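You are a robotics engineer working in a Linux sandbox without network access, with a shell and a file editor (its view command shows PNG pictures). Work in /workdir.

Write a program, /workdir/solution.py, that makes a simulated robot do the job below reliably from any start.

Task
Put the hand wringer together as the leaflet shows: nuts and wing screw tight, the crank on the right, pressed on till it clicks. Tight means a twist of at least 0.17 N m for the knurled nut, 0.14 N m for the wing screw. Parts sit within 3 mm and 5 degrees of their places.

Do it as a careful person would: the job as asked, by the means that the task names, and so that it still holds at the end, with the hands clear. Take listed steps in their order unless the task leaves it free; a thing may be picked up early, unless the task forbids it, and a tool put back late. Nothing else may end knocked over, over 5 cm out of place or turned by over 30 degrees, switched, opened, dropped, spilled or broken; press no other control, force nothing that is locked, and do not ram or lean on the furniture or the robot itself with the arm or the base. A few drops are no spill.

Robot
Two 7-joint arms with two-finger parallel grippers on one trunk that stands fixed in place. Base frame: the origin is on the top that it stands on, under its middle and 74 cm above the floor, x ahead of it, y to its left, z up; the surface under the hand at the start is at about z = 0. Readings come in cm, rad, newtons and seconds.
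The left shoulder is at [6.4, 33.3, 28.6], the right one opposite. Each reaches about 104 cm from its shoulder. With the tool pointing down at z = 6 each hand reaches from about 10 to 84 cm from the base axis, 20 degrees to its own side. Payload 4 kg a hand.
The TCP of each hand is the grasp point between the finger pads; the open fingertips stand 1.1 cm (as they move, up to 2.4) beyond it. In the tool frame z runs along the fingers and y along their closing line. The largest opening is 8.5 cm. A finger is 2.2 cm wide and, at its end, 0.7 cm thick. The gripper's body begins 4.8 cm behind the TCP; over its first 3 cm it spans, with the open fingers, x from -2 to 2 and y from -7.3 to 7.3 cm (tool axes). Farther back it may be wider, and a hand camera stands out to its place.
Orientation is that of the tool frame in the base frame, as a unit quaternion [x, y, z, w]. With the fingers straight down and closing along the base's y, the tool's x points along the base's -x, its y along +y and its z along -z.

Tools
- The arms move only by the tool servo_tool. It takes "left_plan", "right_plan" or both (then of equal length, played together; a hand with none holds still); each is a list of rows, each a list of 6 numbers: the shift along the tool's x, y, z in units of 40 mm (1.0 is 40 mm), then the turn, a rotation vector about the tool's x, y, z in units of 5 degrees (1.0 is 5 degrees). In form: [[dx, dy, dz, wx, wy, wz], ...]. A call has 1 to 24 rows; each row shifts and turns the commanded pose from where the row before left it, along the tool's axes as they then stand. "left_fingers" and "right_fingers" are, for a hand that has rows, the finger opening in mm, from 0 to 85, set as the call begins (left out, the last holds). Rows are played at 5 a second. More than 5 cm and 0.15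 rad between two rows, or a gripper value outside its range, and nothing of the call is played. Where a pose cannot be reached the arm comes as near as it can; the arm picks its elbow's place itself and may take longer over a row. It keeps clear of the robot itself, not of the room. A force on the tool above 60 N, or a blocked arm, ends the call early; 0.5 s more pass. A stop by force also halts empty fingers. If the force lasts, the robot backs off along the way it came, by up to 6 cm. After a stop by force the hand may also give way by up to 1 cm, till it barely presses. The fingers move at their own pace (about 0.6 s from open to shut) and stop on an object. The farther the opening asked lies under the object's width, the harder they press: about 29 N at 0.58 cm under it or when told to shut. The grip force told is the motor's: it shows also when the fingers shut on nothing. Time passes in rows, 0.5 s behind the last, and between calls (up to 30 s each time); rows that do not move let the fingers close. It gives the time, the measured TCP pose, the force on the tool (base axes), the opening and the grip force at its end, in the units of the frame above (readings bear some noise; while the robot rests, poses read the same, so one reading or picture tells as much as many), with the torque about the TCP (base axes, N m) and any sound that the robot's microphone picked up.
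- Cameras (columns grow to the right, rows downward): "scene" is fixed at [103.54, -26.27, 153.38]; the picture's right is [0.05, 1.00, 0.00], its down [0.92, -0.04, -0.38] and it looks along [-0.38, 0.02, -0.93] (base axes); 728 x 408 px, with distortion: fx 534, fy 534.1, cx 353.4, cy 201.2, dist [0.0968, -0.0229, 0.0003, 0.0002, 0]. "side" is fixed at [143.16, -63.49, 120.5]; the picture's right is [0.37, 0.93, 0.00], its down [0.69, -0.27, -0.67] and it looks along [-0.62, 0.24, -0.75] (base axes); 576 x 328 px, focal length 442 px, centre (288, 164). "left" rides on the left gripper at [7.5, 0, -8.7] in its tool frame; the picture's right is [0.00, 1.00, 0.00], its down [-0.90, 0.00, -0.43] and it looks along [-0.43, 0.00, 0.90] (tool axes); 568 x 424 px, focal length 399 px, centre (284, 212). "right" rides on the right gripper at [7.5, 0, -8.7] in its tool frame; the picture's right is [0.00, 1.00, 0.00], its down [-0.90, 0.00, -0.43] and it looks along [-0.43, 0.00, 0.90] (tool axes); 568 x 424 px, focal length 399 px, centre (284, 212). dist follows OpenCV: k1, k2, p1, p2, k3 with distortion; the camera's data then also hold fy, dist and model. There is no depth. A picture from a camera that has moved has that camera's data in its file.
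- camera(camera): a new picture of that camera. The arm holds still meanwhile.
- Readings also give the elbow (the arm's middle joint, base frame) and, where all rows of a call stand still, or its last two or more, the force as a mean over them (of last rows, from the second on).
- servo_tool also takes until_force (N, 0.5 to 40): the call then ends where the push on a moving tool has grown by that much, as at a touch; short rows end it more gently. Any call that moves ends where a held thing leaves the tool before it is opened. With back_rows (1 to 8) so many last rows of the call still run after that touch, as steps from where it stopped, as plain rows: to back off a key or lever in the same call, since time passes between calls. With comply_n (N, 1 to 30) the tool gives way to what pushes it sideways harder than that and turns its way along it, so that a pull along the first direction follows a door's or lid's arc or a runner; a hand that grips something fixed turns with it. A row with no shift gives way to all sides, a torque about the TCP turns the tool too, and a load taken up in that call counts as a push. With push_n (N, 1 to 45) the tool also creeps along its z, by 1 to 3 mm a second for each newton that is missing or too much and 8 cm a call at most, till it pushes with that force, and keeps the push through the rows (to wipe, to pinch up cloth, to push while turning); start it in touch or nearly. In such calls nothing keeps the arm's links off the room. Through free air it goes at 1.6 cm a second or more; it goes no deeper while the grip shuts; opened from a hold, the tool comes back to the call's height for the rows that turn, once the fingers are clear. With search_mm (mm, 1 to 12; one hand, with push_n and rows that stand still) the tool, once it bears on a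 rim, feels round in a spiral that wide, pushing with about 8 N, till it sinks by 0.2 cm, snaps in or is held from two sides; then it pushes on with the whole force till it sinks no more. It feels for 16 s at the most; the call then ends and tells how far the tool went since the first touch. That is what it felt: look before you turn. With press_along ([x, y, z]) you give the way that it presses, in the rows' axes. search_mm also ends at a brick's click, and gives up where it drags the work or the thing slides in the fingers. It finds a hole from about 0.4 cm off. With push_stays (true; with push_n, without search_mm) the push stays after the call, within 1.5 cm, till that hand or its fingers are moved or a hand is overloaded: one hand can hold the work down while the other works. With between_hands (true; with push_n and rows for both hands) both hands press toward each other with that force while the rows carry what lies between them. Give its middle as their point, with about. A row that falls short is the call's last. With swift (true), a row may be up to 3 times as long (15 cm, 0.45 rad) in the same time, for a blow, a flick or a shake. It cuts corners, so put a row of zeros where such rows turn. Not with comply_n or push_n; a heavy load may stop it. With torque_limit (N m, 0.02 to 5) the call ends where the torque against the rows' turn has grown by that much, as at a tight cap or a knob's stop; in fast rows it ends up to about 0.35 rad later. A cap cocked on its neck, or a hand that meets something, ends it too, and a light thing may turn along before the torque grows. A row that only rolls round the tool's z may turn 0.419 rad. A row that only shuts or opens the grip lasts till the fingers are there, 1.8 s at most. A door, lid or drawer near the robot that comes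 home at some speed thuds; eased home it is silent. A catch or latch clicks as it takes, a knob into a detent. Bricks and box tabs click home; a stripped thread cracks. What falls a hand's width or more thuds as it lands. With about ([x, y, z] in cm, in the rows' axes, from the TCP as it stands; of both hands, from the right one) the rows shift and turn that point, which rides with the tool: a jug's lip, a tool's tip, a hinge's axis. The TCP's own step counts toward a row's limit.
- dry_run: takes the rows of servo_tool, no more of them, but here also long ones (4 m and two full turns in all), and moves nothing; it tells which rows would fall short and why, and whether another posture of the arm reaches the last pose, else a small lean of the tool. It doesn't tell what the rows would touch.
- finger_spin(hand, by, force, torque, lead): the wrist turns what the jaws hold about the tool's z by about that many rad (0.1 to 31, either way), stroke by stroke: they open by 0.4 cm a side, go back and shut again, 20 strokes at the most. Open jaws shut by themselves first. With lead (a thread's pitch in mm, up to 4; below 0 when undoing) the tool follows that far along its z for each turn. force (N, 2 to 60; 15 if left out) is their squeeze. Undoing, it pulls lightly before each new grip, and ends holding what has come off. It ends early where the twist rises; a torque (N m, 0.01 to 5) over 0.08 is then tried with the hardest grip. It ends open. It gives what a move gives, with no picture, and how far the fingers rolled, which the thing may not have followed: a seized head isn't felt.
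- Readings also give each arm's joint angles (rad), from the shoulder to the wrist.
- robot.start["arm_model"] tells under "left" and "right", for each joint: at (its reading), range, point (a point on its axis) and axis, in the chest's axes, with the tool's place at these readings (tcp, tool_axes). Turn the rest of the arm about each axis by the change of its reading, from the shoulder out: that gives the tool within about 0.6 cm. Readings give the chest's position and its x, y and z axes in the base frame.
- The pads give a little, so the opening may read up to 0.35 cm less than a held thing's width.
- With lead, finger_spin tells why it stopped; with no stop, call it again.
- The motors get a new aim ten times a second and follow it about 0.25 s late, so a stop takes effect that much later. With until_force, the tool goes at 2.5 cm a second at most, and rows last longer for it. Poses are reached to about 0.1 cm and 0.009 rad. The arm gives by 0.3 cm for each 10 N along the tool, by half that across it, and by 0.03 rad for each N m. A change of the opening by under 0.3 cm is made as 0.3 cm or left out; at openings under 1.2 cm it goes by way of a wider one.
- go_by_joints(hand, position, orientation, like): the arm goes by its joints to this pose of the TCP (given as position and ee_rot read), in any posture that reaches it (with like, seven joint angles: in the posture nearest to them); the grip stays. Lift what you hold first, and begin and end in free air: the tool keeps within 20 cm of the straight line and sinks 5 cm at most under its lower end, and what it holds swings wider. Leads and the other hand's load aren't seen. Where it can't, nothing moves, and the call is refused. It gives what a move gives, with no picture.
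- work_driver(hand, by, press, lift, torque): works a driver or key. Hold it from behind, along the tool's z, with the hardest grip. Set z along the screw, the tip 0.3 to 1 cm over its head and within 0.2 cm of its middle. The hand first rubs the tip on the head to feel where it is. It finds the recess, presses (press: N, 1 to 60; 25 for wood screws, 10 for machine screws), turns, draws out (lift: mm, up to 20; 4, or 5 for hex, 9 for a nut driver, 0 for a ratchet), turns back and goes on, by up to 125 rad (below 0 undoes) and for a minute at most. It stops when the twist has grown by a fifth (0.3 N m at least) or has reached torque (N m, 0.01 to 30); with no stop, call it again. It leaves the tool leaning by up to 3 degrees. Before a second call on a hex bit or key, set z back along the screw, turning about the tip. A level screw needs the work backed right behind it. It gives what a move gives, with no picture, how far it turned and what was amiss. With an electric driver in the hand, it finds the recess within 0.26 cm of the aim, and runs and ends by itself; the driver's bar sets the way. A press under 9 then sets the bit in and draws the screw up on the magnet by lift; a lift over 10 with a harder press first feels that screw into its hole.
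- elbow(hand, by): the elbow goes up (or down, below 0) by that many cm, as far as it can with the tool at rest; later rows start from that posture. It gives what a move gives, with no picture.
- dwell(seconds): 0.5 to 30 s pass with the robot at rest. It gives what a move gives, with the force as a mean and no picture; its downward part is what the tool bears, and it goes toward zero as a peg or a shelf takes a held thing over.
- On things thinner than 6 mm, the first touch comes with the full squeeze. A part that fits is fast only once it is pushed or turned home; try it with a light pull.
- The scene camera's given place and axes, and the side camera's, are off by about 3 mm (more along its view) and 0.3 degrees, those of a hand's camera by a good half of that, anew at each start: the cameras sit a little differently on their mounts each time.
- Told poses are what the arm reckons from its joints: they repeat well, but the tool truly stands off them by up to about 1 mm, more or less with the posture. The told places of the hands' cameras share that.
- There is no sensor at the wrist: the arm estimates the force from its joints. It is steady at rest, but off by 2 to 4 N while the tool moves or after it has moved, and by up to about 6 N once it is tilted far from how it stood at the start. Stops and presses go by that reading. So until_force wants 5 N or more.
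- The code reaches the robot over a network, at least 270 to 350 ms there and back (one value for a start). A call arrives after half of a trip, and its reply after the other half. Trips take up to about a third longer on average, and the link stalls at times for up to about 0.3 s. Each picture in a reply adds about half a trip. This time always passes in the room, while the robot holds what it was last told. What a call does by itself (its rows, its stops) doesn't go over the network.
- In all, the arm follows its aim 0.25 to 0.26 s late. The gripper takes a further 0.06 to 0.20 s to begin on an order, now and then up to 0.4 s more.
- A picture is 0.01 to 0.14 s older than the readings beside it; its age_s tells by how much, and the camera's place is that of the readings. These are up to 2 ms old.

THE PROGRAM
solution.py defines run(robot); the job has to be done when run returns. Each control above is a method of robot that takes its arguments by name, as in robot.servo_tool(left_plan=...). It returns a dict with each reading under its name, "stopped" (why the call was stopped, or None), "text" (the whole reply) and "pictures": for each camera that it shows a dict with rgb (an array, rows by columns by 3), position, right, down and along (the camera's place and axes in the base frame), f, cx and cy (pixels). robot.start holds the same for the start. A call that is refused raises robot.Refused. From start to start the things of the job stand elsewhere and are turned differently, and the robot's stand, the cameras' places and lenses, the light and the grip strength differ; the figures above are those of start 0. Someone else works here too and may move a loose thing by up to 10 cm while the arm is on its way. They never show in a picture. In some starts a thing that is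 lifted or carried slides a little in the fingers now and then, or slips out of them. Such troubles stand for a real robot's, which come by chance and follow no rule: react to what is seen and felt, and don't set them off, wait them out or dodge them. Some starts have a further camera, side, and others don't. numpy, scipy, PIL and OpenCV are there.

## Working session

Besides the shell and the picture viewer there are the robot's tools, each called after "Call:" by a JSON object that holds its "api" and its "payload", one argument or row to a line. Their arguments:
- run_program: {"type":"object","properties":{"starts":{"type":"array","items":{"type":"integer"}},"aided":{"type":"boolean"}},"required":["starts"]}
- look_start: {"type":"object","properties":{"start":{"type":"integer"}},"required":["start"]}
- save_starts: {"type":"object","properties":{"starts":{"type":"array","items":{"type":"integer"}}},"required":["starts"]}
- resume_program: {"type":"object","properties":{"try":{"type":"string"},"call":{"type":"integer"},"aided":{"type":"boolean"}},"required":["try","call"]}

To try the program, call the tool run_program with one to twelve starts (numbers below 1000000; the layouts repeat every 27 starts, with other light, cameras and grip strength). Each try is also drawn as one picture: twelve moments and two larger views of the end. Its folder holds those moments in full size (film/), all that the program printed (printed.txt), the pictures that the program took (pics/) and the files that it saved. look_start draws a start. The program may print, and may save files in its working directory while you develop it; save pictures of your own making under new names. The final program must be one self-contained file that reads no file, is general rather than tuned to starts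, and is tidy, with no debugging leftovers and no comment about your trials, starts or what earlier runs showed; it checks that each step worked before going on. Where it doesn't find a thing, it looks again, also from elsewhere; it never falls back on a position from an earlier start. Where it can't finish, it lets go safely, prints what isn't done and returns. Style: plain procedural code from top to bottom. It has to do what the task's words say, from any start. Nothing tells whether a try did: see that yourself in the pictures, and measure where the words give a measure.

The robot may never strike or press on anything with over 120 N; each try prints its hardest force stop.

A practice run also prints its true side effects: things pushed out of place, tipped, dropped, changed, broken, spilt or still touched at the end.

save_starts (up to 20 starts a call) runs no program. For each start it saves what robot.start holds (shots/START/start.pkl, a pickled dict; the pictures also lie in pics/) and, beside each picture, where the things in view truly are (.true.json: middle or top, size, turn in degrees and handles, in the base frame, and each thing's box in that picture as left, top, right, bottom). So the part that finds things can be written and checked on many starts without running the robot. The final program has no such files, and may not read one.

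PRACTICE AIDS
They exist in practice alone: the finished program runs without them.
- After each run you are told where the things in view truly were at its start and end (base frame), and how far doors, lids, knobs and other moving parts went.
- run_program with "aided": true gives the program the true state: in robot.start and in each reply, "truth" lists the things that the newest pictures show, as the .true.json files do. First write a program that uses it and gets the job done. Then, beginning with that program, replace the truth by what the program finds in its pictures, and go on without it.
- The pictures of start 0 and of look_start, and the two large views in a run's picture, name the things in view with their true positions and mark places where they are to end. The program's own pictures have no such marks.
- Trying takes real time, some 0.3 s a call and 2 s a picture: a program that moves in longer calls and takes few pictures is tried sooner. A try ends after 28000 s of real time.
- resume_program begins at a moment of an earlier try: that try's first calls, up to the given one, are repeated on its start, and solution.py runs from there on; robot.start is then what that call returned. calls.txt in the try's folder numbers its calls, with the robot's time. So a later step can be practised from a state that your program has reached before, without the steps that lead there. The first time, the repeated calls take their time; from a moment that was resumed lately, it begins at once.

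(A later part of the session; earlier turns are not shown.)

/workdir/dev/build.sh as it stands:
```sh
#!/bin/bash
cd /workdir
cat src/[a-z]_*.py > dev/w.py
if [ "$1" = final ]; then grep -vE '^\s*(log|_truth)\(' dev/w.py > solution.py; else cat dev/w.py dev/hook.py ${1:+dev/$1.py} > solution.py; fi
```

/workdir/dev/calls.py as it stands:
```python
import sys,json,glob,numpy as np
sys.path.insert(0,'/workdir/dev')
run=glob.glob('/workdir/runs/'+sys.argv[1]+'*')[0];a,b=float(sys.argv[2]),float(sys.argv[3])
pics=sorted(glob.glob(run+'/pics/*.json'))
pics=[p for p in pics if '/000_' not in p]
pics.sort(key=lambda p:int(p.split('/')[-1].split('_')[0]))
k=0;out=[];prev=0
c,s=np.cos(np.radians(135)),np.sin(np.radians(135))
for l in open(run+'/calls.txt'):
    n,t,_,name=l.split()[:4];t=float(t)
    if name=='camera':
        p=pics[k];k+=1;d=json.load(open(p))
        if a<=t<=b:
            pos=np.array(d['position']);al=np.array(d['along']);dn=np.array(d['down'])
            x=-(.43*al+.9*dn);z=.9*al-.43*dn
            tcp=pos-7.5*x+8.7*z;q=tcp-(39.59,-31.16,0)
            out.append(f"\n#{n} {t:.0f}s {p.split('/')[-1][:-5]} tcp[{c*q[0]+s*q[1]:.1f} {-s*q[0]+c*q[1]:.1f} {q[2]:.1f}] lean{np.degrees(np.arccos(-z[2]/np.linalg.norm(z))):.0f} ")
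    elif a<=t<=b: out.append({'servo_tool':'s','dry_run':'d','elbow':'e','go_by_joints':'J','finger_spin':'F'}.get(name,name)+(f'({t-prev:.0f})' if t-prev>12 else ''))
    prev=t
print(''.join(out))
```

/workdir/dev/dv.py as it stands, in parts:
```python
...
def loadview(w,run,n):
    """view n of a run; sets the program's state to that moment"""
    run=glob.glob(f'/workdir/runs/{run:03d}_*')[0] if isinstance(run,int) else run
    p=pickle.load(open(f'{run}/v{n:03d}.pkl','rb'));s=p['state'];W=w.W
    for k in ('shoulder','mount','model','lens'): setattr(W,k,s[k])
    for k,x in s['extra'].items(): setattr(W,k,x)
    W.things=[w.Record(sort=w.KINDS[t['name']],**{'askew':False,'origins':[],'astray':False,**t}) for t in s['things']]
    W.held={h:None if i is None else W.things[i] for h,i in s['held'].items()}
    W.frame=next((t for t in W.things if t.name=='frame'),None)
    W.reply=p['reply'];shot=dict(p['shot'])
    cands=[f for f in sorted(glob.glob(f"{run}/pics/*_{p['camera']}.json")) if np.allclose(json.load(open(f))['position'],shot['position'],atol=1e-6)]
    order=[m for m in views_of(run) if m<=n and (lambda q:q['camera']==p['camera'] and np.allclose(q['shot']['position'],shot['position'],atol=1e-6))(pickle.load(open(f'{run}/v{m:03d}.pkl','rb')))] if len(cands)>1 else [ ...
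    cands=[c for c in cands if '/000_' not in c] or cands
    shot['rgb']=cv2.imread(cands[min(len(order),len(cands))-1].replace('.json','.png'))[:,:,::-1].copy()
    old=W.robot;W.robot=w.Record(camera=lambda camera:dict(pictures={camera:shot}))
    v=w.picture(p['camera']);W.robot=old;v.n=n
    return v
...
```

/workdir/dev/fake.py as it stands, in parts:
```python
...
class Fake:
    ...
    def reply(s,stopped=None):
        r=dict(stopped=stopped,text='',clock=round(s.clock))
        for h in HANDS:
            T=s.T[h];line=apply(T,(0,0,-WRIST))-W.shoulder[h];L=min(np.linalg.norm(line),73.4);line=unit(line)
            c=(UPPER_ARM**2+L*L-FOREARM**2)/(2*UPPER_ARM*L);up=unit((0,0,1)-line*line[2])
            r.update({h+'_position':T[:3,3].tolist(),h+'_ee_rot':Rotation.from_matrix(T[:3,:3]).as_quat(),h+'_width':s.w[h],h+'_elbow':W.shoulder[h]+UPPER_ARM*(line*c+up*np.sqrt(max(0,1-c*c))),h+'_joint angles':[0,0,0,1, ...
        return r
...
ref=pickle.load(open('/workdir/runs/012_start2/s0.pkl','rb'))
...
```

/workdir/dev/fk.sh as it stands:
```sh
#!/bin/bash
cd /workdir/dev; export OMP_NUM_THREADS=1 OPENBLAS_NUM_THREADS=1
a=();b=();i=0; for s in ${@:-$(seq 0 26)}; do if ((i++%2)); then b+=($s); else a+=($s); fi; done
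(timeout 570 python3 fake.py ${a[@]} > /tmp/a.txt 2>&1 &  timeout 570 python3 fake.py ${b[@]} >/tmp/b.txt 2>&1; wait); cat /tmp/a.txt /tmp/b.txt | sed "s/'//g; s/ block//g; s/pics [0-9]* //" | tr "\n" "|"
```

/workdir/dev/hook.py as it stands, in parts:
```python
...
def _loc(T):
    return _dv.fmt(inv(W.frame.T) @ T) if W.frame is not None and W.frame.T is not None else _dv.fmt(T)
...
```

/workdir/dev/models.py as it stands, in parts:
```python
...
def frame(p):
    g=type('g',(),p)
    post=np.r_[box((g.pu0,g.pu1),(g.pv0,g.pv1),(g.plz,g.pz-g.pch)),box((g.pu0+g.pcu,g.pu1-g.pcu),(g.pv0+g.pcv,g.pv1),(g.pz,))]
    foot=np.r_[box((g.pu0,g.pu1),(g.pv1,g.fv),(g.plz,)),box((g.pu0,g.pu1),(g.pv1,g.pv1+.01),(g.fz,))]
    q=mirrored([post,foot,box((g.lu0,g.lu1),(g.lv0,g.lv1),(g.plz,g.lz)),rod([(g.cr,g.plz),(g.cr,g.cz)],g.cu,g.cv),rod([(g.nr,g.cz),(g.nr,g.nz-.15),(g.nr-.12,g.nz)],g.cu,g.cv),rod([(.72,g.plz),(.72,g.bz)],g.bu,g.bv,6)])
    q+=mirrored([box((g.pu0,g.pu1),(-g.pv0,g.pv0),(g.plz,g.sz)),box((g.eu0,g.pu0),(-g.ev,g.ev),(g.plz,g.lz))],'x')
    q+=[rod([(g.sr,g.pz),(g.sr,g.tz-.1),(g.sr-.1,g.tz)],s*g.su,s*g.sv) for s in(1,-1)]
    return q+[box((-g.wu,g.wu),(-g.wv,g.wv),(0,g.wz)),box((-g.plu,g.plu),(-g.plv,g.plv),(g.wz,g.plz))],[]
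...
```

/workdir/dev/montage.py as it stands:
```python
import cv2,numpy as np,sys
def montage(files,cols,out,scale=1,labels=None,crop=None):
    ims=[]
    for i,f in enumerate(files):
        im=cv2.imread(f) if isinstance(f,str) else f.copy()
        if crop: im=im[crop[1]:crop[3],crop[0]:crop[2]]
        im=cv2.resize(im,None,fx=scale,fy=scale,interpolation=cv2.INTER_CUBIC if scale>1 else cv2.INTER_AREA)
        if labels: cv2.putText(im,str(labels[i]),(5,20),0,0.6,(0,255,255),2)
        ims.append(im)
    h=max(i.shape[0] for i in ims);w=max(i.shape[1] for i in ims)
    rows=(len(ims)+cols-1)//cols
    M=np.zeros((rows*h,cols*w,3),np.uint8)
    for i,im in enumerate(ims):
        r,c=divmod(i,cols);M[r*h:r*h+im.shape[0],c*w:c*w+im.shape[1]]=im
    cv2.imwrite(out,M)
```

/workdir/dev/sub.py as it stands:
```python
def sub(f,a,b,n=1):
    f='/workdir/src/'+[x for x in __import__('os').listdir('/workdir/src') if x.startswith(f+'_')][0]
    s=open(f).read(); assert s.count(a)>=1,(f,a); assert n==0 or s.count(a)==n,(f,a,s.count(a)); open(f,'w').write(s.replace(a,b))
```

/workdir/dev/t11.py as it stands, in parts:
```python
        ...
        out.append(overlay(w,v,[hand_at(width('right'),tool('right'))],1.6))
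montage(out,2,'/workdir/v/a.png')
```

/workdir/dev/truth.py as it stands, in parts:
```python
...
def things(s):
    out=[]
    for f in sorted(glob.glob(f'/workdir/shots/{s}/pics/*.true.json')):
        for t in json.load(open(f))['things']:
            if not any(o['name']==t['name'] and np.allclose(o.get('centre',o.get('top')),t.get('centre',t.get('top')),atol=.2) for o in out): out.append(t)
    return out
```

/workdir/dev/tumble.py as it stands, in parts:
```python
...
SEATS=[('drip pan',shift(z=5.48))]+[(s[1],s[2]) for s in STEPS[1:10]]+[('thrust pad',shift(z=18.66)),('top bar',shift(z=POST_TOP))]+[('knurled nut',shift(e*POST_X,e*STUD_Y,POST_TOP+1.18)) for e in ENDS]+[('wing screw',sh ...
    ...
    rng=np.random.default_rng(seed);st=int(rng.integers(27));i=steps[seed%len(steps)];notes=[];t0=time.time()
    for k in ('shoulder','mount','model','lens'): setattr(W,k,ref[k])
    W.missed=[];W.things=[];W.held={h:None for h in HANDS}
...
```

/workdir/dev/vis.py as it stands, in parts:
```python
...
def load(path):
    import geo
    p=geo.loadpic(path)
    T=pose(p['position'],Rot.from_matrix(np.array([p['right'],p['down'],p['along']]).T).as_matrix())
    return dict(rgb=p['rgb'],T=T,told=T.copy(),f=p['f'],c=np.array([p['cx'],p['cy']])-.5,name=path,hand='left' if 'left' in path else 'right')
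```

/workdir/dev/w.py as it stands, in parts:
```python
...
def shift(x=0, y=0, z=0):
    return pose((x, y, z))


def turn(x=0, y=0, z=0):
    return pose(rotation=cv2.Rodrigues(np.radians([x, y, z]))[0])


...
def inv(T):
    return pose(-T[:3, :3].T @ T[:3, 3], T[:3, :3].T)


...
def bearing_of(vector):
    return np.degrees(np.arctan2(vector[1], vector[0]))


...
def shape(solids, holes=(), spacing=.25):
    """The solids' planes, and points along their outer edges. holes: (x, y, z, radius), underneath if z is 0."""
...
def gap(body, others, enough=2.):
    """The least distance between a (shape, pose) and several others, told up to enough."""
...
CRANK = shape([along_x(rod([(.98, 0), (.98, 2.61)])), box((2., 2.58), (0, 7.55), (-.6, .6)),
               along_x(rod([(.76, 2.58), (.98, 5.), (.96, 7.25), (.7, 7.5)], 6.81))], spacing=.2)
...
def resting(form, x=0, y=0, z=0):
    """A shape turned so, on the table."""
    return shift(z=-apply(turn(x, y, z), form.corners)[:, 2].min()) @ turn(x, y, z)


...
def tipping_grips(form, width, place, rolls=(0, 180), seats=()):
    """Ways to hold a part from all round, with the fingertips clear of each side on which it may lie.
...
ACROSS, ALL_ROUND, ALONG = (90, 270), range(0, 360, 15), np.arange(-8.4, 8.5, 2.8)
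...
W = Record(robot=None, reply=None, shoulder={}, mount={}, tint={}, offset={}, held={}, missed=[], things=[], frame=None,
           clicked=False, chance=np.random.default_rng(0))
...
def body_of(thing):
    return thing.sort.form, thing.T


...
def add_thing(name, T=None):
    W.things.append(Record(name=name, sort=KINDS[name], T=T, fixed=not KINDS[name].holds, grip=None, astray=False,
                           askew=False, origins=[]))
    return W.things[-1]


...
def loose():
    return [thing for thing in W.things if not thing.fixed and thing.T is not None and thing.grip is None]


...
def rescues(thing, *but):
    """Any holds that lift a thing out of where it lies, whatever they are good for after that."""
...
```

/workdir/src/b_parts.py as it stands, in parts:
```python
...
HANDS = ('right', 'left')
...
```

```bash
cd /workdir/dev; python3 - <<'E'
from sub import sub
sub('b', """ @ turn(z=90))]
        + [hold for y in (2.2, 4.6) for hold in tipping_grips(CRANK, .58, (2.29, y, 0), ACROSS)],""", " @ turn(z=90))],")
sub('b', """resting(CRANK, x=180)],
        (dict(x=180), dict(x=105), dict(x=-105))),""", "resting(CRANK, x=180)], (dict(x=180),)),")
E
./build.sh x_a; diff <(grep -vE '^\s*(log|_truth)\(' w.py) final_v1.py | head -50; export OMP_NUM_THREADS=1 OPENBLAS_NUM_THREADS=1 PYTHONWARNINGS=ignore; (timeout 480 python3 tumble.py 200 200 2 6 10 13 8 14 10 6 > /tmp/o0 2>&1 & timeout 480 python3 tumble.py 400 200 2 6 10 13 8 14 10 6 0 3 4 9 11 15 16 > /tmp/o1 2>&1; wait); cat /tmp/o0 /tmp/o1 | grep -c " ok "; cat /tmp/o0 /tmp/o1 | grep -vE " ok (p|rp|rrp|nxp|nxrp|nxrrp) "
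```

```text
1130,1141d1129
< def refit_frame(views):
<     """The frame's edges repeat, so the fit to close views starts from several places."""
<     for enough in (.7, .6, .45):
<         starts = [W.frame.T @ pose(offset) for offset in box((-1.4, 0, 1.4), (-1.4, 0, 1.4), (0,))]
<         for reach in (1.2, .8, .4):
<             score, _, W.frame.T = max((settled(W.frame.sort, T, views, [], reach) for T in starts), key=lambda one: one[0])
<             starts = [W.frame.T]
<         if score > enough:
<             return
<     raise Stuck('the frame does not show clearly')
< 
< 
1288c1276,1277
<     refit_frame([view for view in close if view.camera == 'right'])
---
>     for reach in (1.2, .4):
>         W.frame.T = settled(W.frame.sort, W.frame.T, [view for view in close if view.camera == 'right'], [], reach)[2]
1409,1412c1398,1403
<     upright, rooms = [], {}
<     for place in places(thing, thing.sort.rests[:1]):
<         if any(plans(thing, place.poses[0], goal, {})):
<             upright.append(place)
---
>     goals, rooms = [goal], {}
>     for rests in (thing.sort.rests[:1], thing.sort.rests[1:]):
>         useful = (place for place in places(thing, rests) if any(any(plans(thing, place.poses[0], one, {})) for one in goals))
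>         layer = []
>         for place in itertools.islice(useful, 10):
>             layer.append(place)
1414,1417c1405
<     for place in places(thing, thing.sort.rests[1:]):
<         plan = next(plans(thing, thing.T, place, rooms), None)
<         if plan and any(any(plans(thing, place.poses[0], one, {})) for one in upright or [goal]):
<             yield plan
---
>         goals = layer or goals
135
215 pressure block -29,19 [180, 0, 0] gap1.1 FAIL Stuck(Mishap('the pressure block cannot be taken up')) nMnMnMnMnMnMnMnMnMnMnMnM 79s
218 thrust pad 12,10 [180, 0, 0] gap1.0 ok nxrrrrp 33s
220 spring -19,14 [180, 0, 0] gap2.6 FAIL Enough() nMnMnMnMnMnMnMnMn 103s
225 pressure block 0,19 [0, 90, 0] gap8.9 ok rrrrp 8s
236 spring -9,15 [180, 0, 0] gap1.6 FAIL Stuck(Mishap('the spring cannot be taken up')) nMnMnMnMnMnMnMnMnMnMnMnM 85s
407 thrust pad 30,-17 [0, 90, 0] gap1.5 ok rrrp 17s
414 long roller -17,19 [0, 0, 0] gap1.2 ok nnMnnxp 27s
453 knurled nut -12,-18 [180, 0, 0] gap3.7 ok rrrp 7s
467 thrust pad 14,11 [0, 0, 0] gap1.4 ok pp 1s
492 top bar 25,-9 [0, 0, 0] gap0.5 ok nxnxp 6s
```

```bash
cd /workdir/dev; cat > t_tmp2.py <<'E'
import sys
S=[int(a) for a in sys.argv[1:]];sys.argv=['x','0','0']
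exec(open('/workdir/dev/tumble.py').read())
for seed,i,x,y in ((220,8,-19,14),(236,8,-9,15),(215,6,-29,19),(11,13,-21,16)):
    st=int(np.random.default_rng(seed).integers(27))
    for k in ('shoulder','mount','model','lens'): setattr(W,k,ref[k])
    W.missed=[];W.things=[];W.held={h:None for h in HANDS}
    for name,T in LAY[st]: add_thing(name,T.copy())
    W.frame=W.things[0];W.robot=Fake();W.reply=W.robot.reply()
    for name,seat in SEATS[:i]:
        t=next(t for t in loose() if t.name==name);t.T=W.frame.T@seat;t.fixed=True
    th=next(t for t in loose() if t.name==SEATS[i][0]);th.T=W.frame.T@shift(x,y)
    print(st,th.name,'leaflet',w._loc(W.things[1].T),'gap to leaflet',gap(body_of(th),[body_of(W.things[1])],9),'above',[round(gap((th.sort.form,shift(z=u)@th.T),[body_of(W.things[1])],9),1) for u in (3,8)],'rescue',next(rescues(th),None) is not None)
E
PYTHONWARNINGS=ignore python3 t_tmp2.py; python3 - <<'E'
import sys; sys.path.insert(0,'/workdir/dev')
from dv import *; import w; from w import *
LAY=pickle.load(open('/workdir/dev/layouts.pkl','rb'))
for st in range(27):
    F=LAY[st][0][1];L=inv(F)@LAY[st][1][1];print(st,L[:2,3].round(),round(bearing_of(L[:,0])),end=' | ')
E
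```

```text
21 spring leaflet [-39.29  10.4    0.59] [ 0.03 -0.03 -2.53] gap to leaflet 2.2765290634551407 above [np.float64(0.8), np.float64(-0.1)] rescue False
14 spring leaflet [-29.6   16.04   0.59] [  0.03  -0.02 -11.82] gap to leaflet 1.1541753247645434 above [np.float64(-0.1), np.float64(0.3)] rescue False
23 pressure block leaflet [-33.06  14.58   0.58] [  0.07   0.01 -13.72] gap to leaflet 1.9730670671143884 above [np.float64(0.5), np.float64(-0.1)] rescue False
3 knurled nut leaflet [-31.12  12.77   0.6 ] [ 0.01 -0.06 -2.27] gap to leaflet 1.431732869225363 above [np.float64(-0.1), np.float64(-0.1)] rescue False
0 [-36.  14.] 6 | 1 [-32.  13.] 1 | 2 [-28.  18.] 8 | 3 [-31.  13.] -2 | 4 [-28.  23.] -4 | 5 [-32.  18.] 2 | 6 [-35.  21.] 17 | 7 [-42.  22.] -7 | 8 [-24.  21.] 2 | 9 [-27.  16.] 12 | 10 [-44.  18.] -9 | 11 [-37.  19.] 7 | 12 [-41.  18.] -10 | 13 [-46.  15.] -6 | 14 [-30.  16.] -12 | 15 [-26.  20.] 3 | 16 [-38.  21.] 12 | 17 [-27.  17.] 17 | 18 [-36.  25.] 6 | 19 [-29.  21.] -12 | 20 [-36.  17.] 13 | 21 [-39.  10.] -3 | 22 [-40.  22.] -14 | 23 [-33.  15.] -14 | 24 [-27.  17.] -1 | 25 [-25.  24.] 14 | 26 [-38.  22.] -20 | 
```

```bash
cd /workdir; timeout 300 dev/fk.sh 5 22; echo; dev/build.sh final; python3 dev/lint.py; python3 -c "import solution; print('ok')"; grep -n "[^.]log(\|_truth\|_dv\|_loc\|open(" solution.py; cp solution.py dev/final_v2.py
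```

```text
5 ok sim 1054 cpu 39 [r:bearing]|22 ok sim 1098 cpu 34 [r:pressure, r:spring]|
ok
```

Call:
{"api": "run_program", "payload": {
  "starts": [80,81,82,83,84,85,86,87,88,89,90,91]
}}

```text
start 80: the program ran to its end; ended at 2264 s after 844 calls; force stops 0; side effects: none; picture: runs/039_start80/film.png
truly, at the start (base frame, cm): drip pan middle [28.0, 9.9, 0.8], turned 132.0 degrees; bearing block middle [20.1, -34.8, 2.8], turned 107.0 degrees; bearing block middle [15.5, -31.1, 2.8], turned 134.0 degrees; long roller middle [67.3, -40.2, 2.2], turned -135.0 degrees; short roller middle [42.6, -15.4, 2.2], turned -135.0 degrees; pressure block middle [15.9, -22.6, 1.5], turned 129.0 degrees; pressure block middle [20.0, -10.2, 1.5], turned 135.0 degrees; coil spring middle [12.7, -6.5, 1.1], turned 155.0 degrees; coil spring middle [8.1, 0.1, 1.1], turned 155.0 degrees; pressure bar middle [57.1, -16.8, 0.8], turned 139.0 degrees; thrust pad middle [24.0, -21.9, 0.5], turned 124.0 degrees; top bar middle [79.7, -38.0, 1.0], turned 133.0 degrees; feed board middle [61.5, -46.4, 0.6], turned 145.0 degrees; feed board middle [61.3, -60.4, 0.6], turned 139.0 degrees; knurled nut middle [2.3, -20.2, 0.8], turned 134.0 degrees; knurled nut middle [18.4, 8.7, 0.8], turned 156.0 degrees
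truly, at the end (base frame, cm): drip pan middle [39.6, -31.1, 6.3], turned 135.0 degrees; bearing block middle [48.8, -40.3, 10.7], turned -45.0 degrees; bearing block middle [30.4, -21.9, 10.7], turned 135.0 degrees; long roller middle [38.9, -30.5, 9.7], turned -135.0 degrees; short roller middle [39.7, -31.1, 13.3], turned -135.0 degrees; pressure block middle [48.8, -40.3, 15.2], turned 135.0 degrees; pressure block middle [30.3, -21.9, 15.2], turned 135.0 degrees; pressure bar middle [39.6, -31.0, 18.5], turned 135.0 degrees; thrust pad middle [39.6, -31.1, 19.2], turned 78.0 degrees; top bar middle [39.6, -31.1, 21.5], turned 135.0 degrees; feed board middle [44.0, -26.7, 10.8], turned 135.0 degrees; feed board middle [35.3, -35.5, 10.8], turned 135.0 degrees; knurled nut middle [50.4, -38.7, 22.5], turned 56.0 degrees; knurled nut middle [28.8, -23.5, 22.5], turned 102.0 degrees; wing screw middle [39.6, -31.1, 22.4], turned 165.0 degrees; crank handle middle [26.4, -17.9, 6.3], turned -135.0 degrees
The wringer is put together.

start 81: the program ran to its end; ended at 2336 s after 877 calls; force stops 0; side effects: none; picture: runs/039_start81/film.png
truly, at the start (base frame, cm): drip pan middle [29.6, 10.6, 0.8], turned 131.0 degrees; bearing block middle [22.1, -22.1, 2.8], turned 104.0 degrees; bearing block middle [17.7, -26.6, 2.8], turned 131.0 degrees; long roller middle [67.3, -40.2, 2.2], turned -135.0 degrees; short roller middle [42.6, -15.4, 2.2], turned -135.0 degrees; pressure block middle [25.1, -14.1, 1.5], turned 134.0 degrees; pressure block middle [11.4, -14.4, 1.5], turned 150.0 degrees; coil spring middle [18.4, -18.8, 1.1], turned 100.0 degrees; coil spring middle [6.5, -17.4, 1.1], turned 159.0 degrees; pressure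 bar middle [56.9, -15.7, 0.8], turned 131.0 degrees; thrust pad middle [31.7, -14.6, 0.5], turned 167.0 degrees; top bar middle [79.4, -40.2, 1.0], turned 140.0 degrees; feed board middle [67.7, -50.0, 0.6], turned 138.0 degrees; feed board middle [61.5, -60.3, 0.6], turned 144.0 degrees; knurled nut middle [14.1, -23.1, 0.8], turned 156.0 degrees; knurled nut middle [19.1, 5.8, 0.8], turned 148.0 degrees
truly, at the end (base frame, cm): drip pan middle [39.6, -31.1, 6.3], turned 135.0 degrees; bearing block middle [48.7, -40.3, 10.7], turned 135.0 degrees; bearing block middle [30.4, -21.9, 10.7], turned 135.0 degrees; long roller middle [38.9, -30.4, 9.7], turned -135.0 degrees; short roller middle [39.6, -31.1, 13.3], turned -135.0 degrees; pressure block middle [48.8, -40.2, 15.2], turned 135.0 degrees; pressure block middle [30.4, -21.9, 15.2], turned 135.0 degrees; coil spring middle [48.8, -40.1, 16.6], turned 90.0 degrees; coil spring middle [30.4, -21.9, 16.6], turned 122.0 degrees; pressure bar middle [39.6, -31.1, 18.5], turned 135.0 degrees; thrust pad middle [39.7, -31.0, 19.2], turned -28.0 degrees; top bar middle [39.7, -31.1, 21.5], turned 135.0 degrees; feed board middle [44.0, -26.7, 10.8], turned 135.0 degrees; feed board middle [35.3, -35.5, 10.8], turned 135.0 degrees; knurled nut middle [50.4, -38.7, 22.5], turned 107.0 degrees; knurled nut middle [28.8, -23.5, 22.5], turned 97.0 degrees
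The wringer is put together.

start 82: the program ran to its end; ended at 2001 s after 720 calls; force stops 0; side effects: none; picture: runs/039_start82/film.png
truly, at the start (base frame, cm): drip pan middle [31.7, 6.0, 0.8], turned 134.0 degrees; bearing block middle [21.5, -35.5, 2.8], turned 162.0 degrees; bearing block middle [15.3, -23.5, 2.8], turned 133.0 degrees; long roller middle [67.3, -40.2, 2.2], turned -135.0 degrees; short roller middle [42.6, -15.4, 2.2], turned -135.0 degrees; pressure block middle [22.1, -18.4, 1.5], turned 108.0 degrees; pressure block middle [13.3, -11.6, 1.5], turned 121.0 degrees; coil spring middle [18.3, 1.7, 1.1], turned 131.0 degrees; coil spring middle [7.0, -18.2, 1.1], turned 154.0 degrees; pressure bar middle [51.7, -12.5, 0.8], turned 135.0 degrees; thrust pad middle [29.1, -10.5, 0.5], turned 120.0 degrees; top bar middle [76.4, -36.2, 1.0], turned 138.0 degrees; feed board middle [63.9, -51.3, 0.6], turned 134.0 degrees; feed board middle [54.5, -53.3, 0.6], turned 135.0 degrees; knurled nut middle [4.2, -20.9, 0.8], turned 138.0 degrees; knurled nut middle [20.1, 6.3, 0.8], turned 164.0 degrees
truly, at the end (base frame, cm): drip pan middle [39.6, -31.0, 6.3], turned 135.0 degrees; bearing block middle [30.4, -21.9, 10.7], turned 135.0 degrees; bearing block middle [48.8, -40.2, 10.7], turned 135.0 degrees; long roller middle [39.0, -30.4, 9.7], turned -135.0 degrees; short roller middle [39.5, -31.1, 13.2], turned -135.0 degrees; pressure block middle [30.4, -21.9, 15.2], turned 135.0 degrees; pressure block middle [48.8, -40.3, 15.2], turned 135.0 degrees; coil spring middle [48.8, -40.2, 16.6], turned 117.0 degrees; coil spring middle [30.4, -21.9, 16.6], turned 136.0 degrees; pressure bar middle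 [39.6, -31.1, 18.5], turned 135.0 degrees; thrust pad middle [39.7, -31.0, 19.2], turned 91.0 degrees; top bar middle [39.5, -31.1, 21.5], turned 135.0 degrees; feed board middle [35.2, -35.5, 10.8], turned 135.0 degrees; feed board middle [44.0, -26.8, 10.8], turned 135.0 degrees; knurled nut middle [50.4, -38.7, 22.5], turned 32.0 degrees; knurled nut middle [28.8, -23.5, 22.5], turned 120.0 degrees
The wringer is put together.

start 83: the program ran to its end; ended at 2031 s after 781 calls; force stops 0; side effects: none; picture: runs/039_start83/film.png
truly, at the start (base frame, cm): drip pan middle [30.6, 6.8, 0.8], turned 136.0 degrees; bearing block middle [19.5, -36.6, 2.8], turned 109.0 degrees; bearing block middle [16.1, -19.8, 2.8], turned 135.0 degrees; long roller middle [67.3, -40.2, 2.2], turned -135.0 degrees; short roller middle [42.6, -15.4, 2.2], turned -135.0 degrees; pressure block middle [27.0, -16.7, 1.5], turned 132.0 degrees; pressure block middle [19.8, -15.4, 1.5], turned 144.0 degrees; coil spring middle [11.3, -8.4, 1.1], turned 103.0 degrees; coil spring middle [15.5, -5.0, 1.1], turned 172.0 degrees; pressure bar middle [55.1, -11.1, 0.8], turned 135.0 degrees; thrust pad middle [27.9, -9.4, 0.5], turned 114.0 degrees; top bar middle [78.8, -38.6, 1.0], turned 134.0 degrees; feed board middle [68.9, -52.3, 0.6], turned 137.0 degrees; feed board middle [54.2, -54.3, 0.6], turned 147.0 degrees; knurled nut middle [7.5, -13.6, 0.8], turned 159.0 degrees; knurled nut middle [18.2, 5.7, 0.8], turned 157.0 degrees
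truly, at the end (base frame, cm): drip pan middle [39.6, -31.0, 6.3], turned 135.0 degrees; bearing block middle [48.8, -40.3, 10.7], turned 135.0 degrees; bearing block middle [30.3, -21.9, 10.7], turned 135.0 degrees; long roller middle [38.9, -30.4, 9.7], turned -135.0 degrees; short roller middle [39.6, -31.2, 13.3], turned -135.0 degrees; pressure block middle [30.4, -21.9, 15.2], turned 135.0 degrees; pressure block middle [48.8, -40.3, 15.2], turned 135.0 degrees; pressure bar middle [39.6, -31.1, 18.5], turned 135.0 degrees; thrust pad middle [39.6, -31.1, 19.2], turned 83.0 degrees; top bar middle [39.6, -31.1, 21.5], turned 135.0 degrees; feed board middle [35.3, -35.5, 10.8], turned 135.0 degrees; feed board middle [43.9, -26.7, 10.8], turned 135.0 degrees; knurled nut middle [50.4, -38.7, 22.5], turned 70.0 degrees; knurled nut middle [28.8, -23.5, 22.5], turned 87.0 degrees; wing screw middle [39.6, -31.1, 22.4], turned 165.0 degrees; crank handle middle [26.4, -17.8, 6.3], turned -135.0 degrees
The wringer is put together.

start 84: the program ran to its end; ended at 2070 s after 728 calls; force stops 0; side effects: none; picture: runs/039_start84/film.png
truly, at the start (base frame, cm): drip pan middle [31.1, 11.4, 0.8], turned 137.0 degrees; bearing block middle [23.6, -33.9, 2.8], turned 153.0 degrees; bearing block middle [13.9, -24.3, 2.8], turned 137.0 degrees; long roller middle [67.3, -40.2, 2.2], turned -135.0 degrees; short roller middle [42.6, -15.4, 2.2], turned -135.0 degrees; pressure block middle [25.8, -19.2, 1.5], turned 104.0 degrees; pressure block middle [19.3, -29.6, 1.5], turned 116.0 degrees; coil spring middle [20.0, -9.8, 1.1], turned 139.0 degrees; coil spring middle [15.0, 4.6, 1.1], turned 163.0 degrees; pressure bar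 middle [51.9, -11.8, 0.8], turned 124.0 degrees; thrust pad middle [19.8, -17.9, 0.5], turned 127.0 degrees; top bar middle [76.7, -35.6, 1.0], turned 137.0 degrees; feed board middle [66.6, -51.1, 0.6], turned 137.0 degrees; feed board middle [60.6, -59.0, 0.6], turned 140.0 degrees; knurled nut middle [7.8, -15.9, 0.8], turned 115.0 degrees; knurled nut middle [23.3, 8.9, 0.8], turned 165.0 degrees
truly, at the end (base frame, cm): drip pan middle [39.5, -31.2, 6.3], turned 135.0 degrees; bearing block middle [30.4, -21.9, 10.7], turned 135.0 degrees; bearing block middle [48.7, -40.3, 10.7], turned 135.0 degrees; long roller middle [38.9, -30.5, 9.7], turned -135.0 degrees; short roller middle [39.7, -31.1, 13.3], turned -135.0 degrees; pressure block middle [48.8, -40.3, 15.2], turned -45.0 degrees; pressure block middle [30.4, -21.9, 15.2], turned 135.0 degrees; coil spring middle [30.3, -22.0, 16.6], turned 81.0 degrees; pressure bar middle [39.5, -31.1, 18.5], turned 135.0 degrees; thrust pad middle [39.5, -31.2, 19.2], turned 99.0 degrees; top bar middle [39.5, -31.1, 21.5], turned 135.0 degrees; feed board middle [44.0, -26.7, 10.8], turned 135.0 degrees; feed board middle [35.2, -35.5, 10.8], turned 135.0 degrees; knurled nut middle [50.4, -38.7, 22.5], turned 44.0 degrees; knurled nut middle [28.8, -23.5, 22.5], turned 127.0 degrees; wing screw middle [39.5, -31.1, 22.4], turned 164.0 degrees
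The wringer is put together.

start 85: the program ran to its end; ended at 2053 s after 795 calls; force stops 0; side effects: none; picture: runs/039_start85/film.png
truly, at the start (base frame, cm): drip pan middle [36.5, 5.5, 0.8], turned 138.0 degrees; bearing block middle [20.7, -24.8, 2.8], turned 124.0 degrees; bearing block middle [13.1, -27.1, 2.8], turned 122.0 degrees; long roller middle [67.3, -40.2, 2.2], turned -135.0 degrees; short roller middle [42.6, -15.4, 2.2], turned -135.0 degrees; pressure block middle [23.9, -17.7, 1.5], turned 116.0 degrees; pressure block middle [15.7, -12.3, 1.5], turned 129.0 degrees; coil spring middle [19.0, -20.3, 1.1], turned 166.0 degrees; coil spring middle [12.0, -16.6, 1.1], turned 149.0 degrees; pressure bar middle [55.6, -17.8, 0.8], turned 141.0 degrees; thrust pad middle [31.9, -11.6, 0.5], turned 115.0 degrees; top bar middle [78.8, -40.1, 1.0], turned 133.0 degrees; feed board middle [65.2, -47.7, 0.6], turned 134.0 degrees; feed board middle [44.3, -57.6, 0.6], turned 139.0 degrees; knurled nut middle [5.2, -24.4, 0.8], turned 150.0 degrees; knurled nut middle [20.2, 6.2, 0.8], turned 105.0 degrees
truly, at the end (base frame, cm): drip pan middle [39.5, -31.0, 6.3], turned 135.0 degrees; bearing block middle [48.8, -40.3, 10.7], turned 135.0 degrees; bearing block middle [30.4, -21.9, 10.7], turned 135.0 degrees; long roller middle [39.0, -30.4, 9.7], turned -135.0 degrees; short roller middle [39.6, -31.2, 13.3], turned -135.0 degrees; pressure block middle [30.4, -21.9, 15.2], turned 135.0 degrees; pressure block middle [48.8, -40.3, 15.2], turned 135.0 degrees; pressure bar middle [39.6, -31.1, 18.5], turned 135.0 degrees; thrust pad middle [39.6, -31.0, 19.2], turned 131.0 degrees; top bar middle [39.6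, -31.1, 21.5], turned 135.0 degrees; feed board middle [43.9, -26.7, 10.8], turned 135.0 degrees; feed board middle [35.2, -35.5, 10.8], turned 135.0 degrees; knurled nut middle [50.4, -38.7, 22.5], turned -133.0 degrees; knurled nut middle [28.8, -23.5, 22.5], turned 57.0 degrees; wing screw middle [39.6, -31.1, 22.4], turned 165.0 degrees; crank handle middle [26.4, -17.9, 6.3], turned -135.0 degrees
The wringer is put together.

start 86: the program ran to its end; ended at 2274 s after 878 calls; force stops 0; side effects: none; picture: runs/039_start86/film.png
truly, at the start (base frame, cm): drip pan middle [33.8, 7.2, 0.8], turned 135.0 degrees; bearing block middle [23.9, -31.9, 2.8], turned 166.0 degrees; bearing block middle [18.1, -29.5, 2.8], turned 119.0 degrees; long roller middle [67.3, -40.2, 2.2], turned -135.0 degrees; short roller middle [42.6, -15.4, 2.2], turned -135.0 degrees; pressure block middle [18.5, -18.9, 1.5], turned 159.0 degrees; pressure block middle [22.3, -13.8, 1.5], turned 148.0 degrees; coil spring middle [8.9, -11.3, 1.1], turned 135.0 degrees; coil spring middle [18.6, 3.7, 1.1], turned 148.0 degrees; pressure bar middle [56.6, -16.2, 0.8], turned 135.0 degrees; thrust pad middle [27.7, -9.6, 0.5], turned 146.0 degrees; top bar middle [78.7, -38.1, 1.0], turned 140.0 degrees; feed board middle [68.7, -53.8, 0.6], turned 140.0 degrees; feed board middle [58.8, -61.4, 0.6], turned 123.0 degrees; knurled nut middle [12.6, -24.1, 0.8], turned 103.0 degrees; knurled nut middle [11.1, 3.2, 0.8], turned 129.0 degrees
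truly, at the end (base frame, cm): drip pan middle [39.7, -31.0, 6.3], turned 135.0 degrees; bearing block middle [48.8, -40.3, 10.7], turned 135.0 degrees; bearing block middle [30.4, -21.9, 10.7], turned 135.0 degrees; long roller middle [38.9, -30.3, 9.7], turned -135.0 degrees; short roller middle [39.6, -31.1, 13.3], turned -135.0 degrees; pressure block middle [48.7, -40.3, 15.2], turned 135.0 degrees; pressure block middle [30.4, -21.9, 15.2], turned 135.0 degrees; pressure bar middle [39.6, -31.1, 18.5], turned 135.0 degrees; thrust pad middle [39.7, -31.0, 19.2], turned 116.0 degrees; top bar middle [39.6, -31.1, 21.5], turned 135.0 degrees; feed board middle [43.9, -26.7, 10.8], turned 135.0 degrees; feed board middle [35.2, -35.5, 10.8], turned 135.0 degrees; knurled nut middle [50.4, -38.7, 22.5], turned 83.0 degrees; knurled nut middle [28.8, -23.5, 22.5], turned 87.0 degrees; wing screw middle [39.6, -31.1, 22.4], turned 167.0 degrees; crank handle middle [26.4, -17.8, 6.3], turned -135.0 degrees
The wringer is put together.

start 87: the program ran to its end; ended at 1154 s after 608 calls; force stops 0; side effects: none; picture: runs/039_start87/film.png
truly, at the start (base frame, cm): drip pan middle [29.2, 7.7, 0.8], turned 135.0 degrees; bearing block middle [18.3, -36.9, 2.8], turned 115.0 degrees; bearing block middle [16.6, -21.9, 2.8], turned 151.0 degrees; long roller middle [67.3, -40.2, 2.2], turned -135.0 degrees; short roller middle [42.6, -15.4, 2.2], turned -135.0 degrees; pressure block middle [24.3, -20.1, 1.5], turned 146.0 degrees; pressure block middle [19.0, -12.8, 1.5], turned 139.0 degrees; coil spring middle [13.8, -11.6, 1.1], turned 132.0 degrees; coil spring middle [11.6, -8.7, 1.1], turned 165.0 degrees; pressure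 bar middle [53.1, -12.8, 0.8], turned 133.0 degrees; thrust pad middle [28.1, -16.8, 0.5], turned 129.0 degrees; top bar middle [74.3, -36.9, 1.0], turned 135.0 degrees; feed board middle [66.7, -52.2, 0.6], turned 126.0 degrees; feed board middle [59.0, -58.4, 0.6], turned 136.0 degrees; knurled nut middle [5.2, -23.2, 0.8], turned 168.0 degrees; knurled nut middle [19.5, 1.0, 0.8], turned 148.0 degrees
truly, at the end (base frame, cm): drip pan middle [39.7, -31.1, 6.3], turned 136.0 degrees; bearing block middle [48.8, -40.3, 10.7], turned 135.0 degrees; bearing block middle [17.0, -16.8, 1.5], turned 128.0 degrees; long roller middle [67.3, -40.2, 2.2], turned -135.0 degrees; short roller middle [42.6, -15.4, 2.2], turned -135.0 degrees; pressure block middle [24.3, -20.1, 1.5], turned 146.0 degrees; pressure block middle [19.0, -12.8, 1.5], turned 139.0 degrees; coil spring middle [13.8, -11.6, 1.1], turned 132.0 degrees; coil spring middle [11.6, -8.7, 1.1], turned 165.0 degrees; pressure bar middle [53.1, -12.8, 0.8], turned 133.0 degrees; thrust pad middle [28.1, -16.8, 0.5], turned 129.0 degrees; top bar middle [74.3, -36.9, 1.0], turned 135.0 degrees; feed board middle [66.7, -52.2, 0.6], turned 126.0 degrees; feed board middle [59.0, -58.4, 0.6], turned 136.0 degrees; knurled nut middle [5.2, -23.2, 0.8], turned 168.0 degrees; knurled nut middle [19.5, 1.0, 0.8], turned 148.0 degrees
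Stopped: something has been moved near the bearing block. Not in place: top bar, feed board, feed board, long roller, short roller, pressure bar, crank, pressure block, pressure block, spring, spring, thrust pad, knurled nut, knurled nut, bearing block, wing screw

start 88: the program ran to its end; ended at 2115 s after 771 calls; force stops 0; side effects: none; picture: runs/039_start88/film.png
truly, at the start (base frame, cm): drip pan middle [32.6, 7.9, 0.8], turned 141.0 degrees; bearing block middle [24.9, -33.1, 2.8], turned 114.0 degrees; bearing block middle [14.2, -27.6, 2.8], turned 126.0 degrees; long roller middle [67.3, -40.2, 2.2], turned -135.0 degrees; short roller middle [42.6, -15.4, 2.2], turned -135.0 degrees; pressure block middle [24.6, -18.8, 1.5], turned 124.0 degrees; pressure block middle [18.1, -13.2, 1.5], turned 142.0 degrees; coil spring middle [7.1, -13.5, 1.1], turned 109.0 degrees; coil spring middle [8.9, -0.4, 1.1], turned 108.0 degrees; pressure bar middle [51.8, -11.7, 0.8], turned 135.0 degrees; thrust pad middle [28.1, -15.2, 0.5], turned 143.0 degrees; top bar middle [74.7, -36.9, 1.0], turned 137.0 degrees; feed board middle [67.6, -53.4, 0.6], turned 136.0 degrees; feed board middle [54.0, -62.2, 0.6], turned 149.0 degrees; knurled nut middle [1.6, -19.2, 0.8], turned 155.0 degrees; knurled nut middle [21.9, 8.0, 0.8], turned 134.0 degrees
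truly, at the end (base frame, cm): drip pan middle [39.7, -31.0, 6.3], turned 135.0 degrees; bearing block middle [48.8, -40.3, 10.7], turned 135.0 degrees; bearing block middle [30.4, -21.9, 10.7], turned 135.0 degrees; long roller middle [39.0, -30.4, 9.7], turned -135.0 degrees; short roller middle [39.5, -31.1, 13.2], turned -135.0 degrees; pressure block middle [30.4, -21.9, 15.2], turned 135.0 degrees; pressure block middle [48.8, -40.3, 15.2], turned 135.0 degrees; coil spring middle [48.8, -40.3, 16.6], turned 98.0 degrees; coil spring middle [30.4, -21.8, 16.6], turned 171.0 degrees; pressure bar middle [39.6, -31.0, 18.5], turned 135.0 degrees; thrust pad middle [39.6, -31.0, 19.2], turned 57.0 degrees; top bar middle [39.6, -31.1, 21.5], turned 135.0 degrees; feed board middle [43.9, -26.7, 10.8], turned 135.0 degrees; feed board middle [35.2, -35.5, 10.8], turned 135.0 degrees; knurled nut middle [50.4, -38.7, 22.5], turned 75.0 degrees; knurled nut middle [28.8, -23.5, 22.5], turned 86.0 degrees
The wringer is put together.

start 89: the program ran to its end; ended at 2257 s after 891 calls; force stops 0; side effects: none; picture: runs/039_start89/film.png
truly, at the start (base frame, cm): drip pan middle [31.3, 7.4, 0.8], turned 133.0 degrees; bearing block middle [14.0, -25.6, 2.8], turned 136.0 degrees; bearing block middle [13.3, -16.0, 2.8], turned 175.0 degrees; long roller middle [67.3, -40.2, 2.2], turned -135.0 degrees; short roller middle [42.6, -15.4, 2.2], turned -135.0 degrees; pressure block middle [19.7, -21.3, 1.5], turned 111.0 degrees; pressure block middle [18.1, -11.0, 1.5], turned 107.0 degrees; coil spring middle [23.3, -13.3, 1.1], turned 113.0 degrees; coil spring middle [1.1, -8.0, 1.1], turned 118.0 degrees; pressure bar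 middle [51.9, -11.0, 0.8], turned 141.0 degrees; thrust pad middle [25.8, -9.1, 0.5], turned 137.0 degrees; top bar middle [79.4, -40.1, 1.0], turned 127.0 degrees; feed board middle [61.2, -46.6, 0.6], turned 137.0 degrees; feed board middle [53.4, -62.1, 0.6], turned 125.0 degrees; knurled nut middle [9.2, -21.4, 0.8], turned 112.0 degrees; knurled nut middle [17.1, 7.7, 0.8], turned 117.0 degrees
truly, at the end (base frame, cm): drip pan middle [39.7, -31.2, 6.3], turned 135.0 degrees; bearing block middle [48.8, -40.2, 10.7], turned 135.0 degrees; bearing block middle [30.4, -21.9, 10.7], turned 135.0 degrees; long roller middle [38.9, -30.5, 9.7], turned -135.0 degrees; short roller middle [39.6, -31.0, 13.3], turned -135.0 degrees; pressure block middle [30.4, -21.9, 15.2], turned 135.0 degrees; pressure block middle [48.8, -40.3, 15.2], turned 135.0 degrees; coil spring middle [48.6, -40.4, 16.6], turned 104.0 degrees; pressure bar middle [39.5, -31.1, 18.5], turned 135.0 degrees; thrust pad middle [39.6, -31.1, 19.2], turned 107.0 degrees; top bar middle [39.6, -31.1, 21.5], turned 135.0 degrees; feed board middle [44.0, -26.7, 10.8], turned 135.0 degrees; feed board middle [35.2, -35.5, 10.8], turned 135.0 degrees; knurled nut middle [50.4, -38.7, 22.5], turned 55.0 degrees; knurled nut middle [28.8, -23.5, 22.5], turned 74.0 degrees; wing screw middle [39.6, -31.1, 22.4], turned 166.0 degrees
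The wringer is put together.

start 90: the program ran to its end; ended at 1949 s after 751 calls; force stops 0; side effects: none; picture: runs/039_start90/film.png
truly, at the start (base frame, cm): drip pan middle [30.0, 8.1, 0.8], turned 129.0 degrees; bearing block middle [22.2, -31.4, 2.8], turned 132.0 degrees; bearing block middle [10.0, -21.3, 2.8], turned 142.0 degrees; long roller middle [67.3, -40.2, 2.2], turned -135.0 degrees; short roller middle [42.6, -15.4, 2.2], turned -135.0 degrees; pressure block middle [17.8, -19.1, 1.5], turned 134.0 degrees; pressure block middle [18.5, -10.8, 1.5], turned 130.0 degrees; coil spring middle [12.8, -14.0, 1.1], turned 141.0 degrees; coil spring middle [10.0, -4.6, 1.1], turned 109.0 degrees; pressure bar middle [52.8, -11.0, 0.8], turned 142.0 degrees; thrust pad middle [25.7, -12.5, 0.5], turned 140.0 degrees; top bar middle [75.5, -34.0, 1.0], turned 133.0 degrees; feed board middle [67.8, -53.5, 0.6], turned 140.0 degrees; feed board middle [56.4, -56.7, 0.6], turned 136.0 degrees; knurled nut middle [4.7, -24.9, 0.8], turned 113.0 degrees; knurled nut middle [18.8, 6.5, 0.8], turned 160.0 degrees
truly, at the end (base frame, cm): drip pan middle [39.6, -31.1, 6.3], turned 135.0 degrees; bearing block middle [30.4, -21.9, 10.7], turned 135.0 degrees; bearing block middle [48.8, -40.3, 10.7], turned 135.0 degrees; long roller middle [38.9, -30.5, 9.7], turned -135.0 degrees; short roller middle [39.6, -31.1, 13.3], turned -135.0 degrees; pressure block middle [48.8, -40.2, 15.2], turned 135.0 degrees; pressure block middle [30.4, -21.9, 15.2], turned 135.0 degrees; pressure bar middle [39.5, -31.1, 18.5], turned 135.0 degrees; thrust pad middle [39.5, -31.1, 19.2], turned 110.0 degrees; top bar middle [39.6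, -31.1, 21.5], turned 135.0 degrees; feed board middle [35.2, -35.4, 10.8], turned 135.0 degrees; feed board middle [43.9, -26.7, 10.8], turned 135.0 degrees; knurled nut middle [50.4, -38.7, 22.5], turned 177.0 degrees; knurled nut middle [28.8, -23.5, 22.5], turned 112.0 degrees; wing screw middle [39.6, -31.1, 22.4], turned 165.0 degrees; crank handle middle [26.4, -17.9, 6.3], turned -135.0 degrees
The wringer is put together.

start 91: the program ran to its end; ended at 2142 s after 787 calls; force stops 0; side effects: none; picture: runs/039_start91/film.png
truly, at the start (base frame, cm): drip pan middle [30.8, 9.0, 0.8], turned 143.0 degrees; bearing block middle [18.2, -23.4, 2.8], turned 155.0 degrees; bearing block middle [9.1, -20.7, 2.8], turned 144.0 degrees; long roller middle [67.3, -40.2, 2.2], turned -135.0 degrees; short roller middle [42.6, -15.4, 2.2], turned -135.0 degrees; pressure block middle [25.3, -31.3, 1.5], turned 121.0 degrees; pressure block middle [22.7, -15.1, 1.5], turned 121.0 degrees; coil spring middle [18.8, -11.9, 1.1], turned 124.0 degrees; coil spring middle [12.6, 2.8, 1.1], turned 102.0 degrees; pressure bar middle [52.8, -13.5, 0.8], turned 127.0 degrees; thrust pad middle [26.8, -17.9, 0.5], turned 137.0 degrees; top bar middle [76.7, -34.2, 1.0], turned 136.0 degrees; feed board middle [62.4, -49.0, 0.6], turned 139.0 degrees; feed board middle [57.2, -56.2, 0.6], turned 132.0 degrees; knurled nut middle [7.8, -14.1, 0.8], turned 122.0 degrees; knurled nut middle [18.3, 8.7, 0.8], turned 116.0 degrees
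truly, at the end (base frame, cm): drip pan middle [39.6, -31.1, 6.3], turned 135.0 degrees; bearing block middle [48.8, -40.3, 10.7], turned 135.0 degrees; bearing block middle [30.4, -21.9, 10.7], turned 135.0 degrees; long roller middle [38.9, -30.5, 9.7], turned -135.0 degrees; short roller middle [39.6, -31.1, 13.3], turned -135.0 degrees; pressure block middle [48.8, -40.3, 15.2], turned 135.0 degrees; pressure block middle [30.4, -21.9, 15.2], turned 135.0 degrees; coil spring middle [30.3, -21.9, 16.6], turned 78.0 degrees; coil spring middle [48.6, -40.3, 16.6], turned 78.0 degrees; pressure bar middle [39.6, -31.1, 18.5], turned 135.0 degrees; thrust pad middle [39.6, -31.1, 19.2], turned 31.0 degrees; top bar middle [39.6, -31.1, 21.5], turned 135.0 degrees; feed board middle [44.0, -26.8, 10.8], turned 135.0 degrees; feed board middle [35.3, -35.5, 10.8], turned 135.0 degrees; knurled nut middle [50.4, -38.7, 22.5], turned 47.0 degrees; knurled nut middle [28.8, -23.5, 22.5], turned 41.0 degrees
The wringer is put together.
```

```bash
cd /workdir; python3 dev/calls.py 039_start87 240 620 | cut -c1-100
```

```text
sssdssse
#123 254s 150_right tcp[10.2 19.4 10.3] lean30 ssssdss
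#131 267s 159_right tcp[-4.8 18.0 7.3] lean30 sssssdssss
#142 285s 171_right tcp[-4.1 17.9 12.8] lean0 ssssdsssssds
#155 313s 185_right tcp[-13.0 -0.1 30.5] lean0 
#156 314s 186_left tcp[1.3 0.4 31.9] lean45 s
#158 317s 189_right tcp[-13.0 -0.0 28.1] lean0 
#159 318s 190_left tcp[1.3 0.4 31.9] lean45 ssss
#164 331s 195_right tcp[-13.1 -0.0 23.3] lean0 
#165 331s 197_left tcp[1.3 0.4 31.9] lean45 dsssdssess
#176 351s 209_left tcp[26.3 5.9 8.8] lean0 dsssse
#183 361s 216_left tcp[23.9 5.1 26.9] lean0 ds
#186 372s 220_left tcp[27.2 5.7 15.2] lean0 dssssse
#194 383s 228_left tcp[25.5 4.7 15.3] lean0 dssssse
#202 397s 237_left tcp[26.5 1.7 14.7] lean20 dsssssse
#211 416s 247_left tcp[26.2 5.8 8.7] lean0 dssses
#218 427s 254_left tcp[24.0 5.1 26.9] lean0 ds
#221 438s 258_left tcp[27.2 5.7 15.3] lean0 dssssese
#230 451s 267_left tcp[25.4 4.7 15.3] lean0 dssssse
#238 465s 276_left tcp[26.5 1.7 14.8] lean20 dsssssese
#248 485s 287_left tcp[26.2 5.8 8.7] lean0 dsssse
#255 495s 294_left tcp[23.9 5.1 27.0] lean0 ds
#258 506s 297_left tcp[27.2 5.7 15.2] lean0 dssssese
#267 518s 307_left tcp[25.5 4.7 15.2] lean0 dssssse
#275 532s 315_left tcp[26.4 1.7 14.7] lean20 dsssssse
#284 551s 325_left tcp[26.2 5.7 8.7] lean0 dsssse
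#291 562s 332_left tcp[23.9 5.1 26.9] lean0 ds
#294 572s 336_left tcp[27.2 5.8 15.3] lean0 dssssese
#303 585s 345_left tcp[25.5 4.7 15.4] lean0 dssssse
#311 599s 353_left tcp[26.4 1.7 14.8] lean20 dssssess
#320 618s 363_left tcp[26.2 5.8 8.8] lean0 d
```

```bash
cd /workdir; python3 - <<'E'
import sys; sys.path.insert(0,'/workdir/dev')
from dv import *
ims=[]
for s in range(80,92):
    f=sorted(glob.glob(f'/workdir/runs/039_start{s}/film/*.png'))[-1]
    im=cv2.imread(f); hsv=cv2.cvtColor(im,cv2.COLOR_BGR2HSV)
    d=json.load(open(glob.glob(f'/workdir/runs/039_start{s}/pics/000_scene.json')[0]))
    p=np.array([37,-28.5,12])-d['position']; k=im.shape[1]/cv2.imread(f'/workdir/runs/039_start{s}/pics/000_scene.png').shape[1]
    u=k*(d['cx']+d['f']*(p@d['right'])/(p@d['along'])); v=k*(d['cy']+d['f']*(p@d['down'])/(p@d['along'])); r=k*d['f']*30/(p@d['along'])
    c=cv2.warpAffine(im,np.array([[220/r,0,220-u*220/r],[0,220/r,170-v*220/r]]),(440,340),flags=cv2.INTER_CUBIC); cv2.putText(c,str(s),(5,22),0,.8,(0,0,255),2); ims.append(c)
montage(ims,4,'/workdir/v/a.png')
E
```

```text
(no output)
```

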